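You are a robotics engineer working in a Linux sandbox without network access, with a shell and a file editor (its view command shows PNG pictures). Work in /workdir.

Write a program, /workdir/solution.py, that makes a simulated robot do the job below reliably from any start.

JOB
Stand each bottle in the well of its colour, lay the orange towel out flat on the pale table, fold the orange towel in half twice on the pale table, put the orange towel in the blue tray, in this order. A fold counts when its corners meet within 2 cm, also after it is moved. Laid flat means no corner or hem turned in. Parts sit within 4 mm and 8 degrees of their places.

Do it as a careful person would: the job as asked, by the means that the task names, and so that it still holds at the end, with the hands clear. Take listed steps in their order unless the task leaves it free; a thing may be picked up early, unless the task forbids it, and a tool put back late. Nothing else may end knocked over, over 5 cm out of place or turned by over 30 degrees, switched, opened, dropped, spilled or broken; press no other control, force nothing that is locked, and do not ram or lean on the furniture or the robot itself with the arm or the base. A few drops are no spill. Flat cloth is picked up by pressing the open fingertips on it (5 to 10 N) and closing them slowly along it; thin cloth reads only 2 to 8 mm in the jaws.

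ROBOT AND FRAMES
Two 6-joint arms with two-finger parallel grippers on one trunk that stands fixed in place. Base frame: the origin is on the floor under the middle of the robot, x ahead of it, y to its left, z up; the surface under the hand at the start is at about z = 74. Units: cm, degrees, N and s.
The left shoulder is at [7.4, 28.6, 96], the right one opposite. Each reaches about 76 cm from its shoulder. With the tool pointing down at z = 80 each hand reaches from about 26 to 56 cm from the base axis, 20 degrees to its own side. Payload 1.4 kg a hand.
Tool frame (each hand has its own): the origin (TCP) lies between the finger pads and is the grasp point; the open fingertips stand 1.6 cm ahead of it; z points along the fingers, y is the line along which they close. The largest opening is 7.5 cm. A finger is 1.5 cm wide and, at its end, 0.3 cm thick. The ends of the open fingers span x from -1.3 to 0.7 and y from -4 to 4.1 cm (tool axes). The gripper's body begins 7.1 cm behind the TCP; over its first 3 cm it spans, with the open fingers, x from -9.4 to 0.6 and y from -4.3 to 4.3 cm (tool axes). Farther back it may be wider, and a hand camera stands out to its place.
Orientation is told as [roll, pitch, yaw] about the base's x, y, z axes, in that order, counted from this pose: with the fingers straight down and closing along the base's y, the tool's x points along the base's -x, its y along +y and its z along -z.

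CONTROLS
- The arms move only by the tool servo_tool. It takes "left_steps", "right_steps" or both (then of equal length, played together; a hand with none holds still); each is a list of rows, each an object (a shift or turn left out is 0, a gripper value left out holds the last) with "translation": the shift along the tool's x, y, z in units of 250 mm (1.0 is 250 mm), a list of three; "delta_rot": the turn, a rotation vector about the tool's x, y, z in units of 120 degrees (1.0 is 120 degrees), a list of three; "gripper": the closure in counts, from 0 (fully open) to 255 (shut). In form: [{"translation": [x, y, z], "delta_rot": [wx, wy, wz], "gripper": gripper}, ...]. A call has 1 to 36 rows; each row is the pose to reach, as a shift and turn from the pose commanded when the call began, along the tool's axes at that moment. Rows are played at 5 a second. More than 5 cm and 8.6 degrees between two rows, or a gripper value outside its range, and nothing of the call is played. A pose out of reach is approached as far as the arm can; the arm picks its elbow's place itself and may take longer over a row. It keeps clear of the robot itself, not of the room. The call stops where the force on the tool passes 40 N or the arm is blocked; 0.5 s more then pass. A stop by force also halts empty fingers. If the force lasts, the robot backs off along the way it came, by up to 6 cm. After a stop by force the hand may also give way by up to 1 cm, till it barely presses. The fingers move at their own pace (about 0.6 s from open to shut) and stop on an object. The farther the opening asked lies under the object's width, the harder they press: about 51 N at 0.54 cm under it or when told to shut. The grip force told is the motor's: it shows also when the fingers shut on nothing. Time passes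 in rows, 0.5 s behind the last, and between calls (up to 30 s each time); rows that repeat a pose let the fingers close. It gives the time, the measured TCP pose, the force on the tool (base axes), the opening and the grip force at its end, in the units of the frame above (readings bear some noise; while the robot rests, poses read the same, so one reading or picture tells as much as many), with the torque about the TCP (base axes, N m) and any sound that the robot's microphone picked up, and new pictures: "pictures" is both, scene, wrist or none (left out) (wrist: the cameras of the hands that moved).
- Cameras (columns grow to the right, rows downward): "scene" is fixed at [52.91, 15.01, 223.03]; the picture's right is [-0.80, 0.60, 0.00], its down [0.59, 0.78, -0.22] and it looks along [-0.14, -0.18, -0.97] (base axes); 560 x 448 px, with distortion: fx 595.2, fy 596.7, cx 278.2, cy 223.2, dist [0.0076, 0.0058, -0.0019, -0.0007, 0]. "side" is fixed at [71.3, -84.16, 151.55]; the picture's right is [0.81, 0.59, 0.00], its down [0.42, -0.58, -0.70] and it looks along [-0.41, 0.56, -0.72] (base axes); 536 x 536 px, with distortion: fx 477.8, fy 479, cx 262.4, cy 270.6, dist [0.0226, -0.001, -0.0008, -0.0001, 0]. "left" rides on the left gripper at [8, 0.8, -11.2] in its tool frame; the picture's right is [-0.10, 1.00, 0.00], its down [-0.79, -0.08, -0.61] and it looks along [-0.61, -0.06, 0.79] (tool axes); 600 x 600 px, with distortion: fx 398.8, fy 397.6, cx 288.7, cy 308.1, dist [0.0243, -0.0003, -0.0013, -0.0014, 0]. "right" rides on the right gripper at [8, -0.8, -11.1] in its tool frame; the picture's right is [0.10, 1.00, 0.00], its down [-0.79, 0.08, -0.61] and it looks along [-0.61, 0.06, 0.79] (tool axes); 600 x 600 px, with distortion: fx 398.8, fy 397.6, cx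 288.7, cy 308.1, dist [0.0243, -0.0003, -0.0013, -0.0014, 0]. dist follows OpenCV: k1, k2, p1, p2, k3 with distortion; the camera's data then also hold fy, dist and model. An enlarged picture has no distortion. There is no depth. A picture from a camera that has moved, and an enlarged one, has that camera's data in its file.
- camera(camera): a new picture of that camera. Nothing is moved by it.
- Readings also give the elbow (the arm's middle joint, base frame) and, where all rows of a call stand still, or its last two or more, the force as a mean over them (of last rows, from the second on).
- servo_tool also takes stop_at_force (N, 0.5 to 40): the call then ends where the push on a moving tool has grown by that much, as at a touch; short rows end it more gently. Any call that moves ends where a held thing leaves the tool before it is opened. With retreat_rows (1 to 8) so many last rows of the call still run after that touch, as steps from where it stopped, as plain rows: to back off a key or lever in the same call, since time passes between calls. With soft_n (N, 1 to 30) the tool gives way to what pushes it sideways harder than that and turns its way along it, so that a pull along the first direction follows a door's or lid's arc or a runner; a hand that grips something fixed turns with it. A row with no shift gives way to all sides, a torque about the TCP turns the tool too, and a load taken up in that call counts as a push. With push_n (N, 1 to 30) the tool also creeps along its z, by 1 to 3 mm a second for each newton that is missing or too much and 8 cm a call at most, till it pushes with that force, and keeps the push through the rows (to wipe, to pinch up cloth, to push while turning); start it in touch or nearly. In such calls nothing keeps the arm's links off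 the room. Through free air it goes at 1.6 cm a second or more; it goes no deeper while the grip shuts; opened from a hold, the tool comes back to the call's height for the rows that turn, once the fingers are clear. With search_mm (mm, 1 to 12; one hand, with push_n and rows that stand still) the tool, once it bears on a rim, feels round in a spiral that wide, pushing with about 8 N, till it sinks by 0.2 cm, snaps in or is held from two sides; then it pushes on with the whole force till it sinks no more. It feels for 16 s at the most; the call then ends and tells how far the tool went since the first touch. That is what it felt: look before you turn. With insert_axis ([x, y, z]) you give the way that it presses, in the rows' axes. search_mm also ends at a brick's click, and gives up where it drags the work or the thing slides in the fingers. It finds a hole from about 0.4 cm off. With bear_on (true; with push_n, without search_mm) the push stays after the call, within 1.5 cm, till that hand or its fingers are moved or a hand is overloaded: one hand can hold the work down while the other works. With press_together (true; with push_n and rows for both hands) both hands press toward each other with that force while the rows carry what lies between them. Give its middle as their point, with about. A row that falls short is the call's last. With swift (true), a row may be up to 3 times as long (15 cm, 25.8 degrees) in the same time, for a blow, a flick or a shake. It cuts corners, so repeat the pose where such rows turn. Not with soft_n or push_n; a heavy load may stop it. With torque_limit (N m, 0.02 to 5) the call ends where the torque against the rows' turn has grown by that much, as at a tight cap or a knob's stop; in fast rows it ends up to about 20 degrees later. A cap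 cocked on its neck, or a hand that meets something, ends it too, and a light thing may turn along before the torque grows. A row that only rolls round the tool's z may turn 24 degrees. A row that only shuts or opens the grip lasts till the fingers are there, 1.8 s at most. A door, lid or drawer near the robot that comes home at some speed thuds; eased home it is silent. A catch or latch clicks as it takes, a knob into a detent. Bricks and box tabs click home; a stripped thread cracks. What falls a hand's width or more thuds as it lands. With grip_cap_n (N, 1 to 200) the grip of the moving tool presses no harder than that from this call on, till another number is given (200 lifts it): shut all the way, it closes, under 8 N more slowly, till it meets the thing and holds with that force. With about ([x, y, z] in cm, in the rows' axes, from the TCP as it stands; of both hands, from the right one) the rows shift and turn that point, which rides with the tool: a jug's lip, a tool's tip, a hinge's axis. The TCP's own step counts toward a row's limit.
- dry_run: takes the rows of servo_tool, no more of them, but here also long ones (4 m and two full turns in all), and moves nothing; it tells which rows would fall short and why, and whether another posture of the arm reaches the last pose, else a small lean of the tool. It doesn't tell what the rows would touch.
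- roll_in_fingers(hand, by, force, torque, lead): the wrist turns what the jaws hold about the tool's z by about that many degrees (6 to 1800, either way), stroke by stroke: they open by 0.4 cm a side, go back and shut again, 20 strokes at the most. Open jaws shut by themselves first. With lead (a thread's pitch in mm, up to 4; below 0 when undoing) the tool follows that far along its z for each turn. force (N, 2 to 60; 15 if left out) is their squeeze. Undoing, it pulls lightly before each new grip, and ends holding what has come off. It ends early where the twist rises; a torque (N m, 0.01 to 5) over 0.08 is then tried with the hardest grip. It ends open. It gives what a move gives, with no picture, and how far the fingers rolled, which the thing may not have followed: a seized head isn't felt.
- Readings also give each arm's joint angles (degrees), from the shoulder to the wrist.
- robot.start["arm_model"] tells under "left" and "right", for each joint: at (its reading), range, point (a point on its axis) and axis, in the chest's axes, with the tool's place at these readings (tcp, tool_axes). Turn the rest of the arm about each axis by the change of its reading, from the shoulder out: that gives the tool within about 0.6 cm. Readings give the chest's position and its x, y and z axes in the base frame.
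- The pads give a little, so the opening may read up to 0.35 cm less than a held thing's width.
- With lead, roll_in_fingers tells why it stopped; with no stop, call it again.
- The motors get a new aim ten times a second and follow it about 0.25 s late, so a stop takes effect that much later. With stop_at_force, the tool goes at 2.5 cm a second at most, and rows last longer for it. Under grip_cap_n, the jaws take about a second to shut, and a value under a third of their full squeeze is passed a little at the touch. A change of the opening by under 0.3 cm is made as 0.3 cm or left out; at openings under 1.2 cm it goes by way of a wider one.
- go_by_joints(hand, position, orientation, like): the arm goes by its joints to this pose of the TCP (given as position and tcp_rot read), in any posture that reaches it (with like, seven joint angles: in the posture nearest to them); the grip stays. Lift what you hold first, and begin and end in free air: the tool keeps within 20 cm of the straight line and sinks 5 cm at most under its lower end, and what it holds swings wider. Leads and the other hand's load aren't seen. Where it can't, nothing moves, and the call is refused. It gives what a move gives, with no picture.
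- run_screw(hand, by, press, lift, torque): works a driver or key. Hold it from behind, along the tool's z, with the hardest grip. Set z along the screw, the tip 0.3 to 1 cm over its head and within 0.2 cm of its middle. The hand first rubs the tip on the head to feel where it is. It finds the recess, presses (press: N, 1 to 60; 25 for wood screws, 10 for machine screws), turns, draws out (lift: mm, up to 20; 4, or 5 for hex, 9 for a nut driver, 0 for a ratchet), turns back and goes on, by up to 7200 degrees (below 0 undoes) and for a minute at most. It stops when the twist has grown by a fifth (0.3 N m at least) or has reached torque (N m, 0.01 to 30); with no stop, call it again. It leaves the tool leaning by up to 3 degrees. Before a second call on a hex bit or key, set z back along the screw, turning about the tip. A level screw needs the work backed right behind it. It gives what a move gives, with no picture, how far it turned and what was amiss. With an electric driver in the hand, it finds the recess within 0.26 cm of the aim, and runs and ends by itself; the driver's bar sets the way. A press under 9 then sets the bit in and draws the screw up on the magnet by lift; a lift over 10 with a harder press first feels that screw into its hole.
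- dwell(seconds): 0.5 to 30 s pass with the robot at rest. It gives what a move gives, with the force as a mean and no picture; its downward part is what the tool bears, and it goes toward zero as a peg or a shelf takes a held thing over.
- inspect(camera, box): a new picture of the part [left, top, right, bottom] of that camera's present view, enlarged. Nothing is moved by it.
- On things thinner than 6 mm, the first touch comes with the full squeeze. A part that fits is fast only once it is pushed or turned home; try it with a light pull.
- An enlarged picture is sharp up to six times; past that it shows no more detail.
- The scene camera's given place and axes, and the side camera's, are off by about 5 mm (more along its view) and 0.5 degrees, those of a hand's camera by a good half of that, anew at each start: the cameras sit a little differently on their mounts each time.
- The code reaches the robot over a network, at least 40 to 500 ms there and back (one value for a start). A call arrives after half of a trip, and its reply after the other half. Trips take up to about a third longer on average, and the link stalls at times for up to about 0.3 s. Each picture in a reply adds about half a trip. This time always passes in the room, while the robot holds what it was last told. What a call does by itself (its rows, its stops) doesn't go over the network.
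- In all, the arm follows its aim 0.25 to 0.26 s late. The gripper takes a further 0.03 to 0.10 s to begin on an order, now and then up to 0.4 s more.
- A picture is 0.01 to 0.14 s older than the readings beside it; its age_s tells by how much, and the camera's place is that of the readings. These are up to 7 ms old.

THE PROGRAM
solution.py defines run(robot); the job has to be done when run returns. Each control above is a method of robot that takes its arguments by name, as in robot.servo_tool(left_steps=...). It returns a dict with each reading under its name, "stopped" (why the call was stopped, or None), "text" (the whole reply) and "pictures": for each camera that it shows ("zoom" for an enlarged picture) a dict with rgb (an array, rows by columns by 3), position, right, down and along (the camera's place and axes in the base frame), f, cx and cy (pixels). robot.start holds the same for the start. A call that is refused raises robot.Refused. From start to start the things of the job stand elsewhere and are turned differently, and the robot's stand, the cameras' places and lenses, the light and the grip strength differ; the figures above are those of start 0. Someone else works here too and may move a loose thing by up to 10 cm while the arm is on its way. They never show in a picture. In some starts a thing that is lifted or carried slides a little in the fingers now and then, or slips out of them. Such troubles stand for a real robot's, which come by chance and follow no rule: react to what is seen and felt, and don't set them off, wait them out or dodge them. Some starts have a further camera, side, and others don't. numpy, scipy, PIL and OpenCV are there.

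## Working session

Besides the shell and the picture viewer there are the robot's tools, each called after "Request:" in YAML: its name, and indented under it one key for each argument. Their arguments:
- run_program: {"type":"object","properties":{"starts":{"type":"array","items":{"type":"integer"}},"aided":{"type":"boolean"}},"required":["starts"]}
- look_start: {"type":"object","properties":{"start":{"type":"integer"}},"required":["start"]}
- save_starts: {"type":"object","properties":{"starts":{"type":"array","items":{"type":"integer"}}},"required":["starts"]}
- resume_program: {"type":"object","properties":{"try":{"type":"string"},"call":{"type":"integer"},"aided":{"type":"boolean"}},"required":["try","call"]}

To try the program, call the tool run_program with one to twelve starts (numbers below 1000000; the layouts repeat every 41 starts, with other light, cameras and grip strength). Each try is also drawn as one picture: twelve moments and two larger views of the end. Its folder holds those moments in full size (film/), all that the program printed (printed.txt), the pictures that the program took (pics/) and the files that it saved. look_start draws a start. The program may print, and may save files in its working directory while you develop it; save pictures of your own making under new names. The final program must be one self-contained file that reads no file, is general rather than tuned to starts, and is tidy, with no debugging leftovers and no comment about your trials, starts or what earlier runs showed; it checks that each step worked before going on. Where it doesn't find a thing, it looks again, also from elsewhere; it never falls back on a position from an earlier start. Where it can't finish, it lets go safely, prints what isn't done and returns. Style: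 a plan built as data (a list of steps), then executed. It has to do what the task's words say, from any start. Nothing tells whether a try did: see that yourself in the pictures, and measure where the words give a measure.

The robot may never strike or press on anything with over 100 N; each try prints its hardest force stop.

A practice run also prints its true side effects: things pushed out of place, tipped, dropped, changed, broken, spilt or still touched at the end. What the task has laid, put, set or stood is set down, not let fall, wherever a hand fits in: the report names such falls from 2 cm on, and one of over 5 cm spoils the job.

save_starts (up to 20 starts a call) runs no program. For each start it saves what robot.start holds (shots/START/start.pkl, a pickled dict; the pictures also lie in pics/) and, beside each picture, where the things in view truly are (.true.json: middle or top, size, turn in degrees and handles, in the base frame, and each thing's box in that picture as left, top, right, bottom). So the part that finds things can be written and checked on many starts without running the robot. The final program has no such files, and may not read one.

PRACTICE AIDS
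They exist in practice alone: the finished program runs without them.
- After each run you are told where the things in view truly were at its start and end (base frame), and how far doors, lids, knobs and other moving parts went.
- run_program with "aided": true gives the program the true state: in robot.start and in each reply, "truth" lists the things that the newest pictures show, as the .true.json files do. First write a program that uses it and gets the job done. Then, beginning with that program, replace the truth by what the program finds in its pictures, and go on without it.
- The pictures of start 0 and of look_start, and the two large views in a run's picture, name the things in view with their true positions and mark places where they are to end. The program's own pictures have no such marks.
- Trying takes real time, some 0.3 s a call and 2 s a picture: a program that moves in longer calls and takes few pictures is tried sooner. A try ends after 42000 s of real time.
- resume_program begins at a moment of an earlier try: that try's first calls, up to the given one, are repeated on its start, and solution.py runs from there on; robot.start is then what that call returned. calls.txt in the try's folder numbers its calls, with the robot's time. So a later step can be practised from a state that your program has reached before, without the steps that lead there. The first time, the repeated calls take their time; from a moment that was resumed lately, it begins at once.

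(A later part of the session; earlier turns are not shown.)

```bash
cd /workdir && cat src/p6_cloth.py src/p9_job.py src/dbg.py
```

```text
# ---------------------------------------------------------------- handling cloth

EMPTY_JAWS = 0.12

# The middle of the open jaws, the bearing of the line along which they close, their opening, and
# whether the finger that stands toward that bearing stays put, so that it drags no cloth.
Pinch = namedtuple("Pinch", "point across opening anchored tilt", defaults=[5.5, True, 0.0])
Grasp = namedtuple("Grasp", "pinch pose")


def best_pair(poses, costs):
    """The least cost for one or both hands, and the index of the pose that each takes for it."""
    total = next(iter(costs.values()))
    if len(poses) == 1:
        return total.min(), {hand: total.argmin() for hand in poses}
    few = {hand: np.argsort(costs[hand])[:60] for hand in HANDS}
    (left, radii), (right, _) = (arm_balls(hand, chosen(poses[hand], few[hand]), HAND_ROOM)
                                 for hand in HANDS)
    gap = norm(left[:, None, :, None] - right[None, :, None]) - radii[:, None] - radii
    total = (costs["left"][few["left"], None] + costs["right"][few["right"]]
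             + tightness(gap.min((2, 3))))
    picks = np.unravel_index(total.argmin(), total.shape)
    return total.min(), {hand: few[hand][k] for hand, k in zip(HANDS, picks)}


def plan_grasps(rig, pinches, obstacles, freedom=15.0, hands=None, then=None):
    """The cost and the grasps for one or two pinches, each given to the hand that suits it.

    freedom tells how far the jaws may turn, and then is a motion that is to follow.
    """
    off, flip, lean = combinations(freedom * np.arange(-3, 4) / 1.5, (90, -90), range(-30, 41, 10))
    plans = []
    for order in [hands] if hands else itertools.permutations(HANDS, len(pinches)):
        poses, costs = {}, {}
        for hand, pinch, motion in zip(order, pinches, then or [None] * 2):
            low = tip_pose(at_height(pinch.point, TABLE_Z),
                           attitude(pinch.across + flip + off, lean, -np.sign(flip) * pinch.tilt))
            other = rig.arms[opposite(hand)].aim if hands and len(hands) == 1 else None
            cost = (off / freedom) ** 2 + (lean / 25) ** 2 + sum(
                awkwardness(rig, hand, shifted(low, z * UP), obstacles, pinch.opening, other) / 2
                for z in (0, 7, TRAVEL_Z - TABLE_Z))
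            if motion:
                later = awkwardness(rig, hand, Pose(placed(motion, low.p), motion.R @ low.R), obstacles)
                change = np.hypot(np.subtract.outer(off + flip, off + flip),
                                  np.subtract.outer(lean, lean))
                cost += np.minimum((later + (change / 20) ** 2).min(1), 30)
            poses[hand], costs[hand] = low, cost
        cost, picks = best_pair(poses, costs)
        plans.append((cost, {hand: Grasp(pinch, chosen(poses[hand], picks[hand]))
                             for hand, pinch in zip(order, pinches)}))
    return min(plans, key=lambda plan: plan[0])


def hover(rig, grasps, obstacles):
    approach(rig, {hand: shifted(grasp.pose, (TRAVEL_Z - TABLE_Z) * UP)
                   for hand, grasp in grasps.items()}, obstacles,
             opening=max(grasp.pinch.opening for grasp in grasps.values()))


def pinch_cloth(rig, grasps, thickness=0.6):
    """From above: press the open fingertips on the cloth, close them along it and lift it."""
    rig.travel({hand: [shifted(grasp.pose, (thickness + z) * UP) for z in (2.5, 1, 0)]
                for hand, grasp in grasps.items()}, loaded=True)
    for hand, (pinch, pose) in grasps.items():
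        widths = np.r_[[pinch.opening] * 2, np.arange(pinch.opening, 1.2, -0.5), 0]
        drift = pinch.anchored * at_height(pose.R[:, 1], 0) * np.sign(pose.R[:, 1] @ heading(pinch.across)) / 2
        # Rows in which the hand stands still would each wait for the fingers.
        way = [shifted(pose, thickness * UP + drift * (pinch.opening - width)
                       + 0.12 * (1 - k % 2) * pose.R[:, 0]) for k, width in enumerate(widths)]
        press = {"push_n": 6, "insert_axis": (-UP @ pose.R).tolist()}
        if rig.move({hand: way}, opening=widths, **press):
            rig.set_jaws([hand], 0.0, **press)
    rig.travel({hand: [Pose(rig.arms[hand].pose.p + 4 * UP, grasp.pose.R)]
                for hand, grasp in grasps.items()}, speed=8)
    check_hold(rig, grasps)


def check_hold(rig, hands):
    for hand in hands:
        if rig.arms[hand].opening < EMPTY_JAWS:
            raise Trouble(f"the {hand} hand holds no cloth")


TILTS = combinations(*[range(-105, 106, 15)] * 3).T
TILTS = TILTS[norm(TILTS) <= 106]


def carry(rig, stations, obstacles, **options):
    """Lead held cloth through stations.

    A station is ({hand: the fingertip's place with the tool's axes}, how far these may turn).
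    """
    poses = {hand: arm.aim for hand, arm in rig.arms.items()}
    ways = {hand: [] for hand in stations[0][0]}
    for tips, freedom in stations:
        between = unit(tips["left"].p - tips["right"].p) if len(tips) > 1 else np.zeros(3)
        turned = (norm(TILTS) ** 2 - 0.75 * (TILTS @ between) ** 2) / freedom ** 2
        choices, costs = {}, {}
        for hand, tip in tips.items():
            choices[hand] = tip_pose(tip.p, turn_by(TILTS) @ tip.R)
            motion = norm(inverse(hand, choices[hand]) - inverse(hand, poses[hand]))
            other = None if len(tips) > 1 else poses[opposite(hand)]
            costs[hand] = (turned + (motion / 120) ** 2
                           + awkwardness(rig, hand, choices[hand], obstacles, other=other))
        cost, picks = best_pair(choices, costs)
        if np.isinf(cost):
            raise Trouble("the cloth cannot be carried there")
        for hand in tips:
            poses[hand] = chosen(choices[hand], picks[hand])
            ways[hand].append(poses[hand])
        dbg("  carry", [(h[0], tips[h].p, TILTS[picks[h]]) for h in tips], cost)  #dbg
    stopped = rig.move(ways, loaded=len(ways) > 1, **options)
    if stopped and (stopped == OUT_OF_REACH or "stop_at_force" not in options):
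        raise Trouble(stopped)
    check_hold(rig, ways)


def let_go(rig, hands, obstacles):
    rig.set_jaws(hands, [1.5, 2.5, 3.5], loaded=True)
    raise_hands(rig, obstacles, hands)


def motion_between(a, b):
    R = b.R @ a.R.T
    return Pose(b.p - R @ a.p, R)


def holds_in(line, grasps):
    """The fingertips' places and the tools' axes in the frame of the line that they hold."""
    return {hand: Pose(local(line, placed(grasp.pose, FINGERTIP)), line.R.T @ grasp.pose.R)
            for hand, grasp in grasps.items()}


def station(holds, line, ahead, height, freedom):
    """The station at which the held line is so far ahead of a line on the table and above it."""
    return {hand: Pose(placed(line, hold.p + [ahead, 0, height]), line.R @ hold.R)
            for hand, hold in holds.items()}, freedom


def laying(holds, line, length, drag, height):
    """Stations that set hanging cloth down, free end first, and draw it back to the line."""
    return [station(holds, line, length + drag, length + 1.5, 45),
            station(holds, line, 0.75 * length + drag / 3, 0.8 * length, 45),
            station(holds, line, 0.35 * length, 0.4 * length + 1, 30),
            station(holds, line, 0, height, 15)]


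# ---------------------------------------------------------------- the job

# act makes one attempt, done looks at its outcome, and recover makes ready for another attempt.
Step = namedtuple("Step", "name act done recover attempts")


def recover_bottles(rig, room):
    if not holds_bottle(rig, room):
        room.held = None
        rig.set_jaws(HANDS, 3.9, grip_cap_n=200)
    survey_bench(rig, room)
    if room.held:
        park_bottle(rig, room)


def bottle_steps(room):
    return [Step(f"stand the {colour} bottle in its well", partial(seat_bottle, colour=colour),
                 lambda rig, room, colour=colour: room.seated(colour), recover_bottles, 6)
            for colour in bottle_order(room)]


def carry_out(rig, room, step):
    for attempt in range(step.attempts):
        try:
            if attempt:
                step.recover(rig, room)
            if not step.done(rig, room):
                step.act(rig, room)
            if step.done(rig, room):
                dbg("DONE", step.name)  #dbg
                return True
            print(f"{step.name}: the check failed")
            dbg("CHECK FAILED", step.name)  #dbg
        except Trouble as trouble:
            print(f"{step.name}: {trouble}")
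            dbg("TROUBLE", trouble)  #dbg
    return False

# ---- development only
import pickle, traceback, sys, time
np.set_printoptions(precision=2, suppress=True, linewidth=220)
_LOG = open('log.txt', 'w', buffering=1)
_S = dict(n=0, t=0, truth={}, views=0, last=None)
def _f(x): return round(float(x), 2) if isinstance(x, (float, np.floating)) else x
def dbg(*a): print('[%d %.0fs]' % (_S['n'], _S['t']), *map(_f, a), file=_LOG)
def dbg_move(rig, hand, goal, reply, options):
    arm = rig.arms[hand]
    dbg('   mv', hand[0], 'tip', arm.tip, 'err', arm.read.p - goal.p, norm(turn_vector(goal.R.T @ arm.read.R)), 'F', arm.force, 'w', arm.opening, options or '', reply['stopped'] or '',
        [l for l in reply['text'].split('\n') if not l.startswith(('left_', 'right_', 'chest', 'time', 'left joints', 'right joints', 'stopped in'))] or '')
def dbg_view(rig, view, name):
    _S['views'] += 1
    view.id = _S['n']
    with open('views.pkl', 'ab') as f:
        pickle.dump(dict(n=_S['n'], name=name, jpg=cv2.imencode('.jpg', view.rgb, [1, 97, cv2.IMWRITE_JPEG_SAMPLING_FACTOR, cv2.IMWRITE_JPEG_SAMPLING_FACTOR_444])[1], K=view.K, pose=tuple(view.pose), balance=view.balance, truth=dict(_S['truth']),
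                         tools={h: tuple(a.pose) for h, a in rig.arms.items()}, openings={h: a.opening for h, a in rig.arms.items()}), f)
def dbg_img(name, rgb): cv2.imwrite('d%03d_%s.jpg' % (_S['n'], name), np.ascontiguousarray(rgb[..., ::-1]))
def truth(name): return _S['truth'].get(name)
def _take_truth(reply):
    for t in reply.get('truth') or []: _S['truth'][t['name']] = t
_call = Rig.call
def _logged(self, control, **k):
    _S['n'] += 1
    reply = _call(self, control, **k)
    _S['t'] = reply.get('time', _S['t']); _S['last'] = reply
    _take_truth(reply)
    return reply
Rig.call = _logged
def save_cal(rig):
    pickle.dump(dict(errors={h: a.errors for h, a in rig.arms.items()}, scene=tuple(rig.scene.pose), balance=rig.balance), open('cal.pkl', 'wb'))
def dbg_bottle(view, mask, pose, room):
    im = view.rgb.copy(); im[morph(mask, cv2.MORPH_GRADIENT, 1) & mask] = (0, 255, 255)
    cv2.polylines(im, [cv2.convexHull(np.round(view.pixel(placed(pose, BOTTLE))).astype(np.int32))], True, (255, 0, 255), 1)
    for w in WELLS: cv2.polylines(im, [np.round(np.clip(view.pixel(placed(room.holder.pose, w + circle(2.125))), -9000, 9000)).astype(np.int32)], True, (0, 0, 0), 1)
    dbg_img('b', im)
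```

```bash
cd /workdir && cat src/p2_reach.py src/p4_see.py
```

```text
# ---------------------------------------------------------------- reaching past things

Box = namedtuple("Box", "pose half rounding")


def ball(centre, radius):
    return Box(Pose(centre, np.eye(3)), np.zeros(3), radius)


def box_distance(box, points):
    over = np.abs(local(box.pose, points)) - box.half
    return norm(np.maximum(over, 0)) + np.minimum(over.max(-1), 0) - box.rounding


# The plate that bears the arms, and the mast between them.
OWN_BODY = [Box(Pose(np.array([0.0, 0.0, 82.5]), np.eye(3)), np.array([16.7, 60.0, 3.7]), 0.0),
            Box(Pose(np.array([-6.0, 0.0, 125.0]), np.eye(3)), np.array([4.0, 3.0, 40.0]), 2.0)]
ARM_RADIUS = 4.6
# Distance from the fingertip, and the finger's breadth and thickness there.
FINGER_SHAPE = [(0.15, 1.5, 0.3), (1, 1.9, 0.45), (2, 2.4, 0.7), (3, 3.5, 1), (4, 4.8, 1.4),
                (5.5, 7, 2.2)]
# Balls (x, y, z, radius) for the gripper's body, its motor, the wrist and the camera.
HAND_BULK = ([(x, y, -7.4, 1.5) for x in (-0.8, -4.4, -8) for y in (-3.1, 0, 3.1)]
             + [(-4.4, 0, -11.5, 3.3), (*WRIST, 3.5), (4, 0, -11.5, 1.5), (8.9, 0, -12.3, 2.3)])
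# A few large balls for the room that the hands leave each other.
HAND_ROOM = [(0, 0, -1, 3.5), (-4.8, 0, -7.5, 8.3), (*WRIST, 4), (8.9, 0, -12.3, 4.2)]


def hand_balls(opening=None):
    """Balls that stand for a hand; without an opening, for shut fingers and only coarsely."""
    if opening is None:
        return [(0, 0, 0.6, 1), (-1, 0, -3, 2.2)] + HAND_BULK
    return [(0.7 - thick / 2 - share * (broad - thick), side * (opening + thick) / 2,
             FINGERTIP[2] - back, thick / 2) for back, broad, thick in FINGER_SHAPE
            for share in (0, 0.5, 1) for side in (-1, 1)] + HAND_BULK


def arm_balls(hand, poses, balls):
    """Centres and radii of a hand's balls in these poses, and of seven more for the forearm."""
    balls = np.array(balls, float)
    elbow, end, motor, _ = skeleton(hand, inverse(hand, poses))
    centres = poses.p[..., None, :] + balls[:, :3] @ np.swapaxes(poses.R, -1, -2)
    return (np.concatenate([centres, motor[..., None, :], np.linspace(end, elbow, 6, axis=-2)], -2),
            np.r_[balls[:, 3], [3.8] * 7])


def clearance(hand, poses, obstacles, opening=None, other=None):
    """For each pose, the least gap to the table, the obstacles, the robot and the other hand."""
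    centres, radii = arm_balls(hand, poses, hand_balls(opening))
    gaps = [box_distance(box, centres) - radii for box in OWN_BODY + obstacles]
    gaps.append((centres[..., 2] - TABLE_Z - radii)[..., -7 - len(HAND_BULK):])
    near = centres[..., :-7, :] - shoulder(hand)
    for link in (centres[..., -1:, :] - shoulder(hand), -10 * UP):
        share = np.clip((near * link).sum(-1) / (link * link).sum(-1), 0, 1)
        gaps.append(norm(near - share[..., None] * link) - ARM_RADIUS - radii[:-7])
    if other is not None:
        centres, radii = arm_balls(hand, poses, HAND_ROOM)
        others, sizes = arm_balls(opposite(hand), other, HAND_ROOM)
        gaps.append((norm(centres[..., None, :] - others) - sizes).min(-1) - radii)
    return np.min([gap.min(-1) for gap in gaps], axis=0)


def opposite(hand):
    return "right" if hand == "left" else "left"


def tightness(gap):
    return np.where(gap > 0.15, 5 * np.clip(1 - gap / 2.5, 0, 1) ** 2, np.inf)


def awkwardness(rig, hand, poses, obstacles, opening=None, other=None):
    """A cost for each pose that rises near obstacles and the joints' ends, to infinity."""
    slack = rig.arms[hand].slack(poses)
    cost = np.where(slack > 1.5, 4 * np.clip(1 - slack / 14, 0, 1) ** 2, np.inf)
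    fit = np.isfinite(cost)
    if fit.any():
        cost[fit] += tightness(clearance(hand, chosen(poses, fit), obstacles, opening, other))
    return cost


def swing(hand, a, b, count=3):
    """Waypoints from pose a to pose b, with all joints turning evenly."""
    return [forward(hand, q)
            for q in np.linspace(inverse(hand, a), inverse(hand, b), count + 1)[1:]]


def route(rig, hand, goal, obstacles):
    """Four waypoints that take a raised hand to a raised goal, clear of the obstacles."""
    arm = rig.arms[hand]
    straight = arm.between(arm.aim, goal, [0.25, 0.5, 0.75, 1])
    ends = inverse(hand, stacked([arm.aim, goal]))
    ways = [swing(hand, arm.aim, goal, 4), [chosen(straight, k) for k in range(4)]]
    for facing in (ends[:, 0].mean(), -20 * HANDS[hand]):
        ahead = forward(hand, [facing, 12, 96, 62, 0, ends[:, 5].mean()])
        ways.append(swing(hand, arm.aim, ahead, 2) + swing(hand, ahead, goal, 2))

    def risk(way):
        poses = stacked([pose for a, b in zip([arm.aim] + way, way) for pose in swing(hand, a, b)])
        room = np.minimum(clearance(hand, poses, obstacles, arm.opening),
                          3 + poses.p[:, 2] - min(arm.aim.p[2], goal.p[2]))
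        return round(np.sum(np.maximum(1.5 - room, 0) ** 3))

    return min(ways, key=risk)


def approach(rig, goals, obstacles, **options):
    """Take raised hands to raised goals: together, or else one after the other."""
    def ways(hands):
        return {hand: route(rig, hand, goals[hand], obstacles) for hand in hands}

    stopped = rig.move(ways(goals), **options)
    if stopped == OUT_OF_REACH and len(goals) > 1:
        for hand in (*goals, *goals):
            stopped = rig.move(ways([hand]), **options)
    if stopped or any(norm(rig.arms[hand].pose.p - goals[hand].p) > 2 for hand in goals):
        raise Trouble(stopped or "the arms are in each other's way")


def descend(rig, hand, goal, tolerance):
    """Ease a hand straight down to its goal."""
    above = rig.arms[hand].pose.p[2] - goal.p[2]
    if above > 2:
        rig.go(hand, *(shifted(goal, z * UP) for z in (0.6 * above, 1.2, 0)))
    rig.settle(hand, goal, tolerance)


def raise_hands(rig, obstacles, hands=tuple(HANDS)):
    """Draw low hands up to the height at which they pass over everything."""
    ways = {}
    for hand in hands:
        arm = rig.arms[hand]
        rise = TRAVEL_Z - placed(arm.aim, FINGERTIP)[2]
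        if rise > 1:
            shift = at_height(combinations((-6, -3, 0, 3, 6), (-6, -3, 0, 3, 6)).T, rise)
            turns = np.tile(arm.aim.R, (len(shift), 1, 1))
            cost = norm(shift[:, :2]) + sum(np.minimum(awkwardness(
                rig, hand, Pose(arm.aim.p + share * shift, turns), obstacles, arm.opening), 30)
                for share in (0.3, 0.6, 1))
            ways[hand] = [shifted(arm.aim, shift[cost.argmin()])]
    if ways and rig.move(ways):
        for hand, way in ways.items():
            rig.move({hand: way})


# Joint angles that hold an arm over the robot's own plate, or folded back behind it.
RESTING = {
    "left": [(-60, -3, 103, 70, 0, 0), (-85, -3, 103, 70, 0, 0), (-10, -55, 135, -60, 0, 0)],
    "right": [(-50, -3, 103, 70, 0, 0), (-90, -3, 103, 70, 0, 0), (-115, -3, 103, 70, 0, 0)],
}


def make_way(rig, hand, obstacles):
    """Rest a raised hand on its own side, unless it is there already."""
    if HANDS[hand] * rig.arms[hand].pose.p[1] < 25:
        rest = max(RESTING[hand], key=lambda q: -abs(q[0] - 40 * HANDS[hand]))
        approach(rig, {hand: forward(hand, rest)}, obstacles)


def hidden_by(hand, pose, eye, points):
    """Which points an arm in this pose hides from the eye."""
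    centres, radii = arm_balls(hand, pose, hand_balls())
    centres = np.vstack([centres, np.linspace(centres[-1], shoulder(hand), 6)]) - eye
    widths = np.arcsin(np.minimum((np.r_[radii, [ARM_RADIUS] * 6] + 1.5) / norm(centres), 1))
    return (unit(points - eye) @ unit(centres).T > np.cos(widths)).any(-1)


def behind_arms(rig, points):
    return np.any([hidden_by(hand, arm.pose, rig.scene.pose.p, points)
                   for hand, arm in rig.arms.items()], axis=0)


def clear_view(rig, points, obstacles, hands=tuple(HANDS)):
    """Rest those arms that hide any of these points from the scene camera; they must be raised."""
    ways = {}
    for hand in hands:
        now = inverse(hand, rig.arms[hand].aim)
        best = min([now] + RESTING[hand], key=lambda q: 1e-4 * np.abs(now - q).max()
                   + hidden_by(hand, forward(hand, q), rig.scene.pose.p, points).mean())
        if best is not now:
            ways[hand] = route(rig, hand, forward(hand, best), obstacles)
    if ways:
        rig.travel(ways)


# ---------------------------------------------------------------- seeing rigid things

COLOURS = ("red", "purple", "yellow", "blue", "green")
# Hue, its tolerance and the least saturation, on logarithmic colour ratios.
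HUES = {"red": (8, 20, 0.55), "purple": (-55, 25, 0.33), "yellow": (85, 13, 0.6),
        "blue": (-138, 26, 0.25), "green": (135, 22, 0.55), "orange": (49, 19, 0.52),
        "pale blue": (-157, 14, 0.22)}
TABLE = Grid((12, -85), (88, 64), 0.25)
BENCH = Grid((13, -12), (64, 64), 0.125)
DIRECTIONS = circle(1, count=36)[:, :2].T

BOTTLE_RADIUS, BOTTLE_HEIGHT = 1.45, 8.0
BOTTLE = np.vstack([circle(1.3), circle(1.42, 0.15), circle(1.42, 5.8), circle(0.83, 7.95)])
HOLDER_SIZE, BOARD_SIZE, TRAY_SIZE = np.array([[24.4, 5.6, 2.8], [26, 19, 0.9], [33, 24, 3.5]])
BOARD_Z = TABLE_Z + BOARD_SIZE[2]
WELLS = np.outer(np.arange(-2, 3), [4.8, 0, 0])
RING_RADIUS, WELL_DEPTH = 1.91, 2.3
TRAY = np.vstack([corner + circle(2.2, z) for corner in rectangle(*TRAY_SIZE[:2] - 4.4)
                  for z in (2.0, TRAY_SIZE[2])])

# The pose of the holder's top face, and the place on it of each colour's well.
Holder = namedtuple("Holder", "pose wells")


def tint(view):
    return -np.diff(np.log(blurred(view.rgb, 0.7) * view.balance + 8), axis=-1) - [0.04, 0.08]


def coloured(view, colour):
    hue, tolerance, least = HUES[colour]
    tints = tint(view)
    return (abs(wrapped(bearing(tints) - hue)) < tolerance) & (norm(tints) > least)


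def mask_from_above(view, mask, grid, z=TABLE_Z):
    return view.from_above(mask.astype(np.float32), grid, z) > 0.5


def broad_patches(view, colour):
    """Where a scene view shows more of a colour than a bottle has, with a margin."""
    broad = morph(mask_from_above(view, coloured(view, colour), TABLE), cv2.MORPH_ERODE, 9)
    return sample(morph(broad, cv2.MORPH_DILATE, 18), TABLE.pixel(view.table_points())) > 0.5


def wooden(view):
    tints = tint(view)
    return ((abs(bearing(tints) - 65) < 25) & (abs(norm(tints) - 0.33) < 0.2)
            & (view.rgb[..., 1] * view.balance[1] > 55))


def moved(pose, change):
    """A pose that is shifted along the base's axes and turned about its own."""
    return Pose(pose.p + change[:3], pose.R @ turn_by(change[3:]))


def fit_outline(view, mask, shape, guess, spread, hidden=None):
    """The misfit and the pose at which a convex shape has the outline of the mask.

    spread tells how far each of the pose's six values may be from the guess.
    """
    outline = cv2.convexHull(np.argwhere(mask)[:, ::-1])[:, 0]
    seen = outline @ DIRECTIONS
    unseen = view.rgb.max(-1) == 0 if hidden is None else hidden | (view.rgb.max(-1) == 0)
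    unseen[[0, -1]] = unseen[:, [0, -1]] = True
    cut_off = sample(morph(unseen, cv2.MORPH_DILATE, 3), outline[seen.argmax(0)]) > 0
    scale = norm(guess.p - view.pose.p) / view.K[0, 0]

    def misses(values):
        points = placed(moved(guess, values * spread), shape)
        over = (view.pixel(points) @ DIRECTIONS).max(0) - seen.max(0) - 0.3
        return np.where(cut_off, np.minimum(over, 0), over)

    values = least_squares(lambda v: np.r_[misses(v) / 1.5, v], np.zeros(6), loss="soft_l1",
                           max_nfev=25).x
    return scale * np.sqrt(np.mean(misses(values) ** 2)), moved(guess, values * spread)


def ring_masks(view, grid, z):
    """For each colour, its thin traces on a grid."""
    masks = [mask_from_above(view, coloured(view, colour), grid, z) for colour in COLOURS]
    radius = round(0.45 / grid.step)
    return [mask & ~morph(morph(mask, cv2.MORPH_ERODE, radius), cv2.MORPH_DILATE, radius + 2)
            for mask in masks]


def find_holder(view):
    top = BOARD_Z + HOLDER_SIZE[2]
    off_ring = abs(norm(Grid.around([0, 0], 2.7, BENCH.step).points(0)) - RING_RADIUS)
    kernel = (off_ring < 0.25) / np.sum(off_ring < 0.25)
    rings = np.stack([cv2.filter2D(mask.astype(np.float32), -1, kernel)
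                      for mask in ring_masks(view, BENCH, top)], -1)
    best = rings.max(-1)
    middles = BENCH.point(np.c_[np.unravel_index(np.argsort(-best, None)[:400], best.shape)], top)
    rows = middles[:, None, None] + WELLS @ turn_by(-np.arange(180)[:, None] * UP)
    scores = sample(best, BENCH.pixel(rows).reshape(len(middles), -1, 2)).reshape(-1, 5).sum(-1)
    if scores.max() < 1.0:
        raise Trouble("the bottle holder is not in sight")
    row = rows.reshape(-1, 5, 3)[scores.argmax()]
    order = linear_sum_assignment(-sample(rings, BENCH.pixel(row)))[1]
    wells = {COLOURS[k]: well for k, well in zip(order, WELLS)}
    return fit_holder(view, Holder(frame(row[2], bearing(row[4] - row[0])), wells))


def fit_holder(view, holder):
    """The holder where this view shows its rings, which must be near where they are expected."""
    grid = Grid.around(holder.pose.p, 13.5, 0.06)
    spread = np.array([0.7, 0.7, 0.25, 1.0, 2.0, 2.0])
    traces = [grid.point(np.argwhere(mask)[::3], holder.pose.p[2])
              for mask in ring_masks(view, grid, holder.pose.p[2])]
    wells = np.repeat([holder.wells[colour] for colour in COLOURS], list(map(len, traces)), axis=0)
    rays = np.vstack(traces) - view.pose.p

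    def off_ring(values):
        pose = moved(holder.pose, values * spread)
        eye, slopes = local(pose, view.pose.p), rays @ pose.R
        return norm(eye - slopes * eye[2] / slopes[:, 2:] - wells) - RING_RADIUS

    values = np.zeros(6)
    for band in (1.2, 0.6, 0.35):
        near = abs(off_ring(values)) < band
        if near.sum() < 250:
            raise Trouble("the bottle holder is not where it was")
        weights = near * 40 / norm(rays)
        values = least_squares(lambda v: np.r_[weights * off_ring(v), v], values).x
    if near.sum() < 0.75 * np.sum(abs(off_ring(values)) < 0.8):
        raise Trouble("the bottle holder is not where it was")
    dbg("holder fit", near.sum(), np.sum(abs(off_ring(values)) < 0.8), off_ring(values)[near].std(), values * spread)  #dbg
    return holder._replace(pose=moved(holder.pose, values * spread))


def bottle_mask(view, colour, holder, region, barred=False):
    """What a view shows of a bottle within the hull of some points, without its well's ring."""
    mask = coloured(view, colour) & (hull_mask(view.rgb.shape, view.pixel(region)) > barred)
    well = holder.wells[colour]
    scale = view.K[0, 0] / norm(placed(holder.pose, well) - view.pose.p)
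    marks = np.vstack([well + circle(2.7), well + rectangle(4, 5.6) - 2.5 * UP])
    mask &= (~hull_mask(mask.shape, view.pixel(placed(holder.pose, marks)))
             | morph(mask, cv2.MORPH_OPEN, int(np.ceil(0.33 * scale))))
    scale = view.K[0, 0] / norm(np.mean(region, axis=0) - view.pose.p)
    parts = patches(mask, 0.25 * scale ** 2)
    if not parts or parts[0].sum() < 2 * scale ** 2:
        raise Trouble(f"the {colour} bottle is not in sight")
    apart = cv2.distanceTransform((~parts[0]).astype(np.uint8), cv2.DIST_L2, 3) / scale
    return np.any([part for part in parts if apart[part].min() < 2.9], axis=0)


def lying_pose(spot, facing):
    return Pose(spot + BOTTLE_RADIUS * UP - BOTTLE_HEIGHT / 2 * heading(facing),
                turn_by(np.multiply.outer(facing, UP)) @ turn("y", 90))


def stands(bottle):
    return bottle.R[2, 2] > 0.7


def refit_bottle(view, mask, guess, hidden=None):
    """Fit a resting bottle, which can only be shifted and turned on what bears it."""
    spread = np.array([3, 3, 0, 0 if stands(guess) else 30, 0, 0])
    return fit_outline(view, mask, BOTTLE, guess, spread, hidden)


def shows_seated(view, room, colour):
    top = placed(room.over_well(colour, -WELL_DEPTH), np.vstack([circle(1, 6.1), circle(0.6, 7.5)]))
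    return sample(coloured(view, colour), view.pixel(top)).mean() > 0.7


def find_bottle(view, room, colour):
    """The pose of a bottle: its origin is the middle of its bottom, and z points to its cap."""
    if shows_seated(view, room, colour):
        return room.over_well(colour, -WELL_DEPTH)
    region = placed(room.wall, rectangle(90, 100) + [0, -50.1, 2])
    mask = bottle_mask(view, colour, room.holder, region, broad_patches(view, "pale blue"))
    middle = np.argwhere(mask).mean(0)[::-1]
    foot = view.point(middle, BOARD_Z + 3.8)
    trace = view.point(np.argwhere(mask)[:, ::-1], TABLE_Z + BOTTLE_RADIUS)
    along = bearing(np.linalg.eigh(np.cov(trace.T))[1][:, 2])
    foot, spot = (at_height(point, room.ground(point)) for point in (foot, trace.mean(0)))
    guesses = [frame(foot, 0), lying_pose(spot, along), lying_pose(spot, along + 180)]
    others = np.any([coloured(view, other) for other in COLOURS if other != colour], axis=0)
    fits = [refit_bottle(view, mask, guess, others) for guess in guesses]
    pose = min(fits, key=lambda fit: fit[0])[1]
    level = room.ground(placed(pose, 3 * UP)) + BOTTLE_RADIUS * (not stands(pose))
    misfit, pose = refit_bottle(view, mask, Pose(at_height(pose.p, level), pose.R), others)
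    dbg("bottle", colour, [round(fit[0], 2) for fit in fits], pose.p, pose.R[:, 2])  #dbg
    if misfit > 0.65:
        raise Trouble(f"the {colour} bottle cannot be made out")
    return pose


def find_board(view, holder):
    """The pose of the board under the holder, from its four faint edges."""
    grid = Grid.around(holder.pose.p, 38, 0.2)
    bare = morph(mask_from_above(view, wooden(view), grid, BOARD_Z), cv2.MORPH_ERODE, 3)
    shades = np.dstack([np.log(view.rgb.mean(2) + 8), 3 * tint(view)]).astype(np.float32)
    shades = blurred(view.from_above(shades, grid, BOARD_Z), 1.0)
    slopes = [bare[..., None] * np.clip(np.gradient(shades, axis=k), -0.03, 0.03) for k in (0, 1)]
    cells = np.round(BOARD_SIZE[:2] / grid.step).astype(int)
    offsets = grid.points(0) - at_height(holder.pose.p, 0)
    candidates = []
    for yaw in np.arange(0, 180, 2):
        R = turn("z", yaw)
        pixels = grid.pixel(holder.pose.p + offsets @ R.T)
        score = -9.0 * (norm(offsets) > 20)
        for k, window in enumerate([(cells[1], 1), (1, cells[0])]):
            across = sample(R[0, k] * slopes[0] + R[1, k] * slopes[1], pixels)
            edge = np.sqrt(norm(cv2.blur(across, window)))
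            score += np.roll(edge, cells[k] // 2, k) + np.roll(edge, -cells[k] // 2, k)
        middle = holder.pose.p + R @ offsets.reshape(-1, 3)[score.argmax()]
        candidates.append((score.max(), Pose(at_height(middle, TABLE_Z), R)))
    return max(candidates, key=lambda candidate: candidate[0])[1]


def find_wall(view):
    """A frame at the table's left end, where a wall stands; its y points into the wall."""
    wood = morph(mask_from_above(view, wooden(view), TABLE), cv2.MORPH_OPEN, 3)
    top = (patches(wood) or [wood])[0]
    rows = np.arange(30, 200, 5)
    ends = TABLE.point(np.c_[rows, top.shape[1] - top[rows, ::-1].argmax(1)])
    lines = [frame(end, facing) for end in ends for facing in range(-4, 5)]

    def support(line):
        beyond = local(line, ends)[:, 1]
        return np.sum(abs(beyond) < 0.3) - 2 * np.sum(beyond > 1)

    return max(lines, key=support)


def find_tray(view, hidden):
    region = hull_mask(view.rgb.shape, view.pixel(TABLE.corners()))
    scale = view.K[0, 0] / (view.pose.p[2] - TABLE_Z)
    parts = patches(morph(coloured(view, "pale blue") & region, cv2.MORPH_OPEN, 2), 150 * scale ** 2)
    if not parts:
        raise Trouble("the blue tray is not in sight")
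    trace = view.point(np.argwhere(parts[0])[:, ::-1], TABLE_Z + TRAY_SIZE[2])
    middle, _, yaw = cv2.minAreaRect(trace[:, :2].astype(np.float32))
    misfit, pose = min((fit_outline(view, parts[0], TRAY, frame(at_height(middle, TABLE_Z), facing),
                                    np.array([20, 20, 0, 0, 0, 60]), hidden | coloured(view, "orange"))
                        for facing in (yaw, yaw + 90)), key=lambda fit: fit[0])
    dbg("tray", misfit, pose.p, bearing(pose.R[:, 0]))  #dbg
    if misfit > 0.8:
        raise Trouble("the blue tray cannot be made out")
    return pose


def slab(pose, size, rounding=0.0):
    return Box(shifted(pose, size[2] / 2 * UP), size / 2 - rounding, rounding)


class Room:
    """Where the rigid things were last seen."""

    def __init__(self):
        self.wall = self.board = self.tray = self.holder = self.held = None
        self.bottles = {}
        self.cloth = np.zeros((0, 3))

    def off_towel(self, points):
        return np.min(norm(points[:, None] - self.cloth), axis=1, initial=99)

    def ground(self, point):
        on_board = np.all(abs(local(self.board, point))[..., :2] < BOARD_SIZE[:2] / 2 + 0.7, -1)
        return np.where(on_board, BOARD_Z, TABLE_Z)

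    def over_well(self, colour, height, facing=0):
        pose, wells = self.holder
        return Pose(placed(pose, wells[colour] + height * UP), pose.R @ turn("z", facing))

    def seated(self, colour):
        bottle = self.bottles.get(colour)
        return bool(bottle and norm(bottle.p - self.over_well(colour, -WELL_DEPTH).p) < 0.7)

    def obstacles(self, but=()):
        boxes = {colour: Box(Pose(placed(bottle, 4 * UP), bottle.R), 2.8 * UP, BOTTLE_RADIUS)
                 for colour, bottle in self.bottles.items()}
        if self.wall:
            boxes["wall"] = slab(shifted(self.wall, [0, 5, -10]), np.array([200, 10, 200]))
        if self.holder:
            boxes["holder"] = slab(shifted(self.holder.pose, -HOLDER_SIZE[2] * UP), HOLDER_SIZE)
        if self.board:
            boxes["board"] = slab(self.board, BOARD_SIZE)
        if self.tray:
            boxes["tray"] = slab(self.tray, TRAY_SIZE, 0.5)
        return [box for name, box in boxes.items() if name not in but]
```

```bash
cd /workdir && cat src/tfold.py src/t13.py src/tcommon.py src/res.py src/tb.py; cat dev/mkres.py dev/v.py dev/common.py; grep -n "def search_table" -A42 src/p5_bottles.py
```

```text
def fold_over(rig,O,F,width,length,layers,target,drag=0):
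    a=bearing(F.R[:,0])
    P=[Pinch(placed(F,[1.15,s*(width/2-.95),0]),a-30*s,5.5,True,8.*(layers-1)) for s in (1,-1)]
    then=[motion_between(frame(p.point,0),frame(placed(F,[length-drag-4.7,s*(width/2-1.3),3]),65*s)) for p,s in zip(P,(1,-1))]
    cost,gr=plan_grasps(rig,P,O,15.,then=then);dbg(cost,{h:(yaw_of(g.pose.R),g.pose.R[:,2]) for h,g in gr.items()})
    S={h:np.sign(local(F,g.pinch.point)[1]) for h,g in gr.items()}
    hover(rig,gr,O)
    try: pinch_cloth(rig,gr,.6*layers)
    finally:
        for h in gr: wrist_zoom(rig,h)
    dbg(tc().ravel(),[x.tip for x in rig.arms.values()])
    def st(E,x,z,share):
        T={}
        for h,s in S.items():
            now=(bearing(gr[h].pose.R[:,1])-a+90)%180-90
            T[h]=Pose(placed(E,[x,(width/2-1.2)*s,z]),turn('z',share*(38*s-now))@gr[h].pose.R)
        return T,25
    if drag: carry(rig,[st(F,3,8,0),st(F,4,18,.2),st(F,6,31,.4)],O,speed=14)
    else: carry(rig,[st(F,4,7,.1),st(F,8,11,.3),st(F,13,12,.5)],O,speed=12)
    side_zoom(rig,placed(F,[8,0,12]),22)
    E=target()
    carry(rig,([st(F,5,23,.5),st(E,-15,15,.6)] if drag else [])+[st(E,-9,8,.8),st(E,-4.7,2.5+.5*layers,1)],O,speed=10)
    for h in gr: wrist_zoom(rig,h)
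    dbg(tc().ravel(),[x.tip for x in rig.arms.values()])
    out={h:heading(bearing(E.R[:,0])+40*s) for h,s in S.items()}
    rig.move({h:[shifted(rig.arms[h].aim,out[h]*k) for k in (.5,1,1.5,2)] for h in HANDS},opening=[1.5,2.5,3.5,4.5],loaded=True)
    rig.move({h:[shifted(rig.arms[h].aim,out[h]*1.5+4*UP)] for h in HANDS},speed=8)
    for h in gr: wrist_zoom(rig,h)
    raise_hands(rig,O);clear_view(rig,GRID);corners(rig,False);side_zoom(rig,placed(E,[-9,0,0]),19)
def edge(l,r): return frame(at_height((l+r)/2,74),bearing(l-r)-90)
def run(robot):
    rig=resumed_rig(robot);O=true_obstacles()
    try:
        c=at_height(tc(),74);A=frame(c.mean(0),bearing(c[0]+c[1]-c[2]-c[3]));B=frame([47.5,-13,74],0)
        def P(F,z): return {h:tip_pose(placed(F,[1,11*s,z]),F.R@attitude(-40*s,14)) for h,s in HANDS.items()}
        approach(rig,P(A,12),O,opening=7.);rig.travel({h:[P(A,3)[h],P(A,.6)[h]] for h in HANDS},loaded=True)
        rig.move({h:[P(A,.6)[h]]*3+[P(B,.6)[h]] for h in HANDS},push_n=2,speed=4)
        raise_hands(rig,O);clear_view(rig,GRID);corners(rig,False);dbg('READY')
        fold_a(rig,O)
    except Trouble as e: print('trouble',e);corners(rig)
def fold_a(rig,O):
        c=at_height(tc(),74);F=frame((c[2]+c[3])/2,bearing(c[2]-c[3])-90);a=bearing(F.R[:,0])
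        gr={'left':G(c[2]+1.5*heading(a-40),a-35,5.5,True,a-125),'right':G(c[3]+1.5*heading(a+40),a+30,5.5,True,a+118)}
        hover(rig,gr,O);pinch_cloth(rig,gr)
        for h in gr: wrist_zoom(rig,h)
        def st(F,x,z,half,turned): return {h:Pose(placed(F,[x,half*s,z]),turn('z',turned*s)@gr[h].pose.R) for h,s in HANDS.items()},25
        for half in (13,13.5,14): carry(rig,[st(F,3,5,half,0)],O,speed=6);dbg('span',norm(rig.arms['left'].tip-rig.arms['right'].tip),[x.force for x in rig.arms.values()])
        carry(rig,[st(F,4,18,13.7,15),st(F,4,34,13.7,35)],O,speed=14);side_zoom(rig,placed(F,[5,0,25]),22)
        carry(rig,[st(F,3,24,13.7,35)],O,speed=14);side_zoom(rig,placed(F,[5,0,15]),22)
        c=at_height(tc(),74);E=frame((c[1]+c[0])/2,bearing(c[1]-c[0])-90)
        carry(rig,[st(E,-15,15,13.7,45),st(E,-7,8,13.7,60),st(E,-2,3,13.7,75)],O,speed=10)
        for h in gr: wrist_zoom(rig,h)
        dbg(tc(),[x.tip for x in rig.arms.values()])
        out={h:heading(bearing(E.R[:,0])+40*s) for h,s in HANDS.items()}
        rig.move({h:[shifted(rig.arms[h].aim,out[h]*k) for k in (.5,1,1.5,2)] for h in HANDS},opening=[1.5,2.5,3.5,4.5],loaded=True)
        for h in gr: wrist_zoom(rig,h)
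        rig.move({h:[shifted(rig.arms[h].aim,out[h]*1.5+4*UP)] for h in HANDS},speed=8)
        for h in gr: wrist_zoom(rig,h)
        raise_hands(rig,O);clear_view(rig,GRID);corners(rig,False);side_zoom(rig,placed(E,[-11,0,0]),19)
AREA=np.array([[18,-42,74],[72,-42,74],[72,15,74],[18,15,74.]])
def corners(rig,side=True):
    rig.look(AREA)
    if side: rig.call('inspect',camera='side',box=[170,60,430,320])
    t=truth('orange towel');dbg('towel',{k:v for k,v in t.items() if k not in('name','box','corners')});return np.array(t['own_corners'])
def true_obstacles():
    o=[]
    for n,t in _S['truth'].items():
        if 'foot_top_z' in t and t['tilt']<20: o.append(Box(Pose(np.array(t['centre'])-OFF,turn('z',t['yaw'])),np.array(t['size'])/2,0.))
    return o
def side_zoom(rig,p,r=8):
    if 'side' not in _S: _S['side']=rig.call('camera',camera='side')['pictures']['side']
    v=View.of(_S['side']);px=v.pixel(p+circle(r));c=px.mean(0);s=max(np.ptp(px,axis=0).max()/2,45)
    rig.call('inspect',camera='side',box=[int(c[0]-s),int(c[1]-s),int(c[0]+s),int(c[1]+s)])
    t=truth('orange towel');dbg('towel',t['own_corners'],t['top_z'],t['lies_open']);return np.array(t['own_corners'])
def wrist_zoom(rig,h): rig.call('inspect',camera=h,box=[140,100,440,400])
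def take(rig,P,O,show=True):
    # P: hand -> (centre, inward direction, preferred yaw)
    poses={}
    for h,(p,d,yaw) in P.items():
        lean=np.arange(-30,41,10);R=attitude(yaw,lean);cost=(lean/25)**2+awkwardness(rig,h,tip_pose(at_height(p,74),R),O,6.)+awkwardness(rig,h,tip_pose(at_height(p,88),R),O,6.)
        poses[h]=tip_pose(at_height(p,74),R[cost.argmin()]);dbg(h,cost.min(),lean[cost.argmin()])
    hover(rig,poses,O);pinch_cloth(rig,poses,{h:P[h][1] for h in P})
    if show:
        for h in P: wrist_zoom(rig,h)
    return poses
OFF=np.array([1.25,.55,0]);GRID=Grid((18,-35),(60,8),4).points().reshape(-1,3)
def tc(): return np.array(truth('orange towel')['own_corners'])-OFF
def G(p,across,opening,anch,yaw,lean=0,side=0): return Grasp(Pinch(p,across,opening,anch),tip_pose(at_height(p,74),attitude(yaw,lean,side)))

import base64
def resumed_rig(robot):
    cal=pickle.loads(base64.b64decode('gASVJQMAAAAAAAB9lCiMBmVycm9yc5R9lCiMBGxlZnSUjBZudW1weS5fY29yZS5tdWx0aWFycmF5lIwMX3JlY29uc3RydWN0lJOUjAVudW1weZSMB25kYXJyYXmUk5RLAIWUQwFilIeUUpQoSwFLEIWUaAeMBWR0eXBllJOUjAJmOJSJiIeUUpQoSwOMATyUTk5OSv////9K/////0sAdJRiiUOAfo8TIe2x4j8FEEUZWSfQv8EMwivTaeE/EgI2gYYy8D8h/yfPuGkKwDRLegezywXAEI7FsPNIsz+71lGbeuXgP1HV1DF94OI/ex7cyLUbwj+72/idnMTTP+Zt0E9PuYS/yaZEDNuOrr+PIx2dBlmsv03RcxboxMK/nnlZfkvKqT+UdJRijAVyaWdodJRoBmgJSwCFlGgLh5RSlChLAUsQhZRoE4lDgPnu3E907/u/CIQxT4WH2z9XgBonLrPaP9ArSTfy5ARAdcSpSwNH/j/jISF2wRrpvzMSakIdiqG/ZEfQSQIh4T+vsrIdntXnP5H1VfZbZcE/sM0OGHmcxb8xSeR/qtGwP14HrV8pQba/tkLABamX07+GxieohUaxv+ydewGjYmi/lHSUYnWMBXNjZW5llGgGaAlLAIWUaAuHlFKUKEsBSwOFlGgTiUMY+XAYpyiCT0Di1nYZOI09QBK213EFW2xAlHSUYmgGaAlLAIWUaAuHlFKUKEsBSwNLA4aUaBOJQ0gG/s45XvDpv7l9NLeiu+E/7eFGPwE9yL+YU6U4oL3iP1RjcLVHi+g/l+aIe9fG0L8AAAAAAAAAAIqw4emVstS/uY0G8BZI7r+UdJRihpSMB2JhbGFuY2WUfZQoaB9oBmgJSwCFlGgLh5RSlChLAUsDhZRoE4lDGOETxCSCSPQ/PqUpoUqQ9D++T+ENSavzP5R0lGJoA2gGaAlLAIWUaAuHlFKUKEsBSwOFlGgTiUMYYy3eWyox8j8u/FUfJvvyPzYcVZmyAPM/lHSUYmgYaAZoCUsAhZRoC4eUUpQoSwFLA4WUaBOJQxgNoUVOWXrzP6W4a694e/Q/22gvyGBL9D+UdJRidXUu'))
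    start=dict(robot.dwell(seconds=0.5));start['pictures']={}
    for c in ('left','right','scene'):
        o=robot.camera(camera=c);start['pictures'][c]=o['pictures'][c];_take_truth(o)
    class Proxy:
        def __getattr__(self,k): return start if k=='start' else getattr(robot,k)
    rig=Rig(Proxy());_S['n']=4
    for h,a in rig.arms.items(): a.errors=cal['errors'][h]
    rig.scene.pose=Pose(*cal['scene']);rig.balance=cal['balance'];save_cal(rig)
    return rig
def run(robot):
    _take_truth(robot.start);rig=Rig(robot);room=Room()
    calibrate(rig);save_cal(rig)
    survey_bench(rig,room)
    for step in bottle_steps(room): carry_out(rig,room,step._replace(attempts=3))
    survey_bench(rig,room);print([room.seated(c) for c in COLOURS])
import sys,pickle,base64
b=base64.b64encode(open(f'/workdir/runs/{sys.argv[1]}/cal.pkl','rb').read()).decode()
open('/workdir/src/res.py','w').write(f'''
import base64
def resumed_rig(robot):
    cal=pickle.loads(base64.b64decode({b!r}))
    start=dict(robot.dwell(seconds=0.5));start['pictures']={{}}
    for c in ('left','right','scene'):
        o=robot.camera(camera=c);start['pictures'][c]=o['pictures'][c];_take_truth(o)
    class Proxy:
        def __getattr__(self,k): return start if k=='start' else getattr(robot,k)
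    rig=Rig(Proxy());_S['n']=4
    for h,a in rig.arms.items(): a.errors=cal['errors'][h]
    rig.scene.pose=Pose(*cal['scene']);rig.balance=cal['balance'];save_cal(rig)
    return rig
''')
#!/usr/bin/env python3
# v.py run cols size first last [name]: views from views.pkl
import sys,glob,cv2
sys.path.insert(0,'/workdir/dev')
from common import *
def views(run):
    import sol
    out=[]
    with open(f'/workdir/runs/{run}/views.pkl','rb') as f:
        while True:
            try: d=pickle.load(f)
            except EOFError: break
            v=sol.View(cv2.imdecode(d['jpg'],1),d['K'],sol.Pose(*d['pose']));v.balance=d['balance'];v.n=d['n'];v.name=d['name'];v.truth=d['truth'];v.tools={h:sol.Pose(*p) for h,p in d['tools'].items()};v.openings=d['openings'];out.append(v)
    return out
if __name__=='__main__':
    a=sys.argv;V=[v for v in views(a[1]) if int(a[4])<=v.n<=int(a[5]) and (len(a)<7 or v.name in a[6:])]
    montage([v.rgb for v in V],int(a[2]),'/workdir/viz/a.jpg',[v.n for v in V],int(a[3]));print(len(V))
import pickle,json,glob,os,numpy as np,cv2
def load(s): return pickle.load(open(f'/workdir/shots/{s}/start.pkl','rb'))
def truth(s):
    T={}
    for f in glob.glob(f'/workdir/shots/{s}/pics/*.true.json'):
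        for t in json.load(open(f))['things']: T[t['name']]=t
    return T
def montage(ims,cols,path,labels=None,size=None):
    ims=[np.ascontiguousarray(i) for i in ims]
    if size: ims=[cv2.resize(i,(int(i.shape[1]*size/max(i.shape[:2])),int(i.shape[0]*size/max(i.shape[:2]))),interpolation=cv2.INTER_AREA) for i in ims]
    h=max(i.shape[0] for i in ims);w=max(i.shape[1] for i in ims)
    rows=(len(ims)+cols-1)//cols
    M=np.zeros((rows*h,cols*w,3),np.uint8)
    for k,i in enumerate(ims):
        i=i.copy()
        if labels: cv2.putText(i,str(labels[k]),(5,20),0,0.6,(255,255,0),2)
        M[k//cols*h:k//cols*h+i.shape[0],k%cols*w:k%cols*w+i.shape[1]]=i
    cv2.imwrite(path,M[:,:,::-1])
29:def search_table(rig, room):
30-    """Find the wall and the towel; gives points that take in the bottles and their holder."""
31-    clear_view(rig, Grid((17, -15), (55, 55), 4).points(), room.obstacles())
32-    view, points = rig.look(TABLE.corners()), TABLE.points()
33-    room.wall = room.wall or find_wall(view)
34-
35-    def where(mask):
36-        return points[morph(mask_from_above(view, mask, TABLE), cv2.MORPH_OPEN, 2)][::7]
37-
38-    room.cloth = where(coloured(view, "orange") & broad_patches(view, "orange"))
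39-    white = (norm(tint(view)) < 0.12) & (view.rgb[..., 1] * view.balance[1] > 100)
40-    things = where(np.any([coloured(view, colour) for colour in COLOURS] + [white], axis=0)
41-                   & ~broad_patches(view, "pale blue"))
42-    things = things[np.all((things[:, :2] > [16, -35]) & (things[:, :2] < 72), axis=1)
43-                    & (local(room.wall, things)[:, 1] < -0.8) & ~behind_arms(rig, things)]
44-    if not len(things):
45-        raise Trouble("the bottles are not in sight")
46-    return (things[:, None] + circle(5, count=8)).reshape(-1, 3)
47-
48-
49-def survey_bench(rig, room):
50-    """Find the holder, the board and the bottles in a scene view."""
51-    raise_hands(rig, room.obstacles())
52-    if len(room.bottles) < len(COLOURS):
53-        extent = search_table(rig, room)
54-    else:
55-        extent = np.vstack([bottle.p + circle(11, count=8) for bottle in room.bottles.values()]
56-                           + [placed(room.holder.pose, rectangle(34, 16))])
57-    clear_view(rig, extent[extent[:, 0] > 16], room.obstacles())
58-    view = rig.look(extent)
59-    room.bottles = {}
60-    room.holder = find_holder(view)
61-    room.board = find_board(view, room.holder)
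62-    for colour in COLOURS:
63-        if not room.held or colour != room.held.colour:
64-            with contextlib.suppress(Trouble):
65-                room.bottles[colour] = find_bottle(view, room, colour)
66-
67-
68-def reach_cost(rig, hand, poses, obstacles, opening):
69-    """The cost of coming down to these poses from above."""
70-    rise = aloft(poses).p - poses.p
71-    return sum(weight * awkwardness(rig, hand, shifted(poses, share * rise), obstacles, opening)
```

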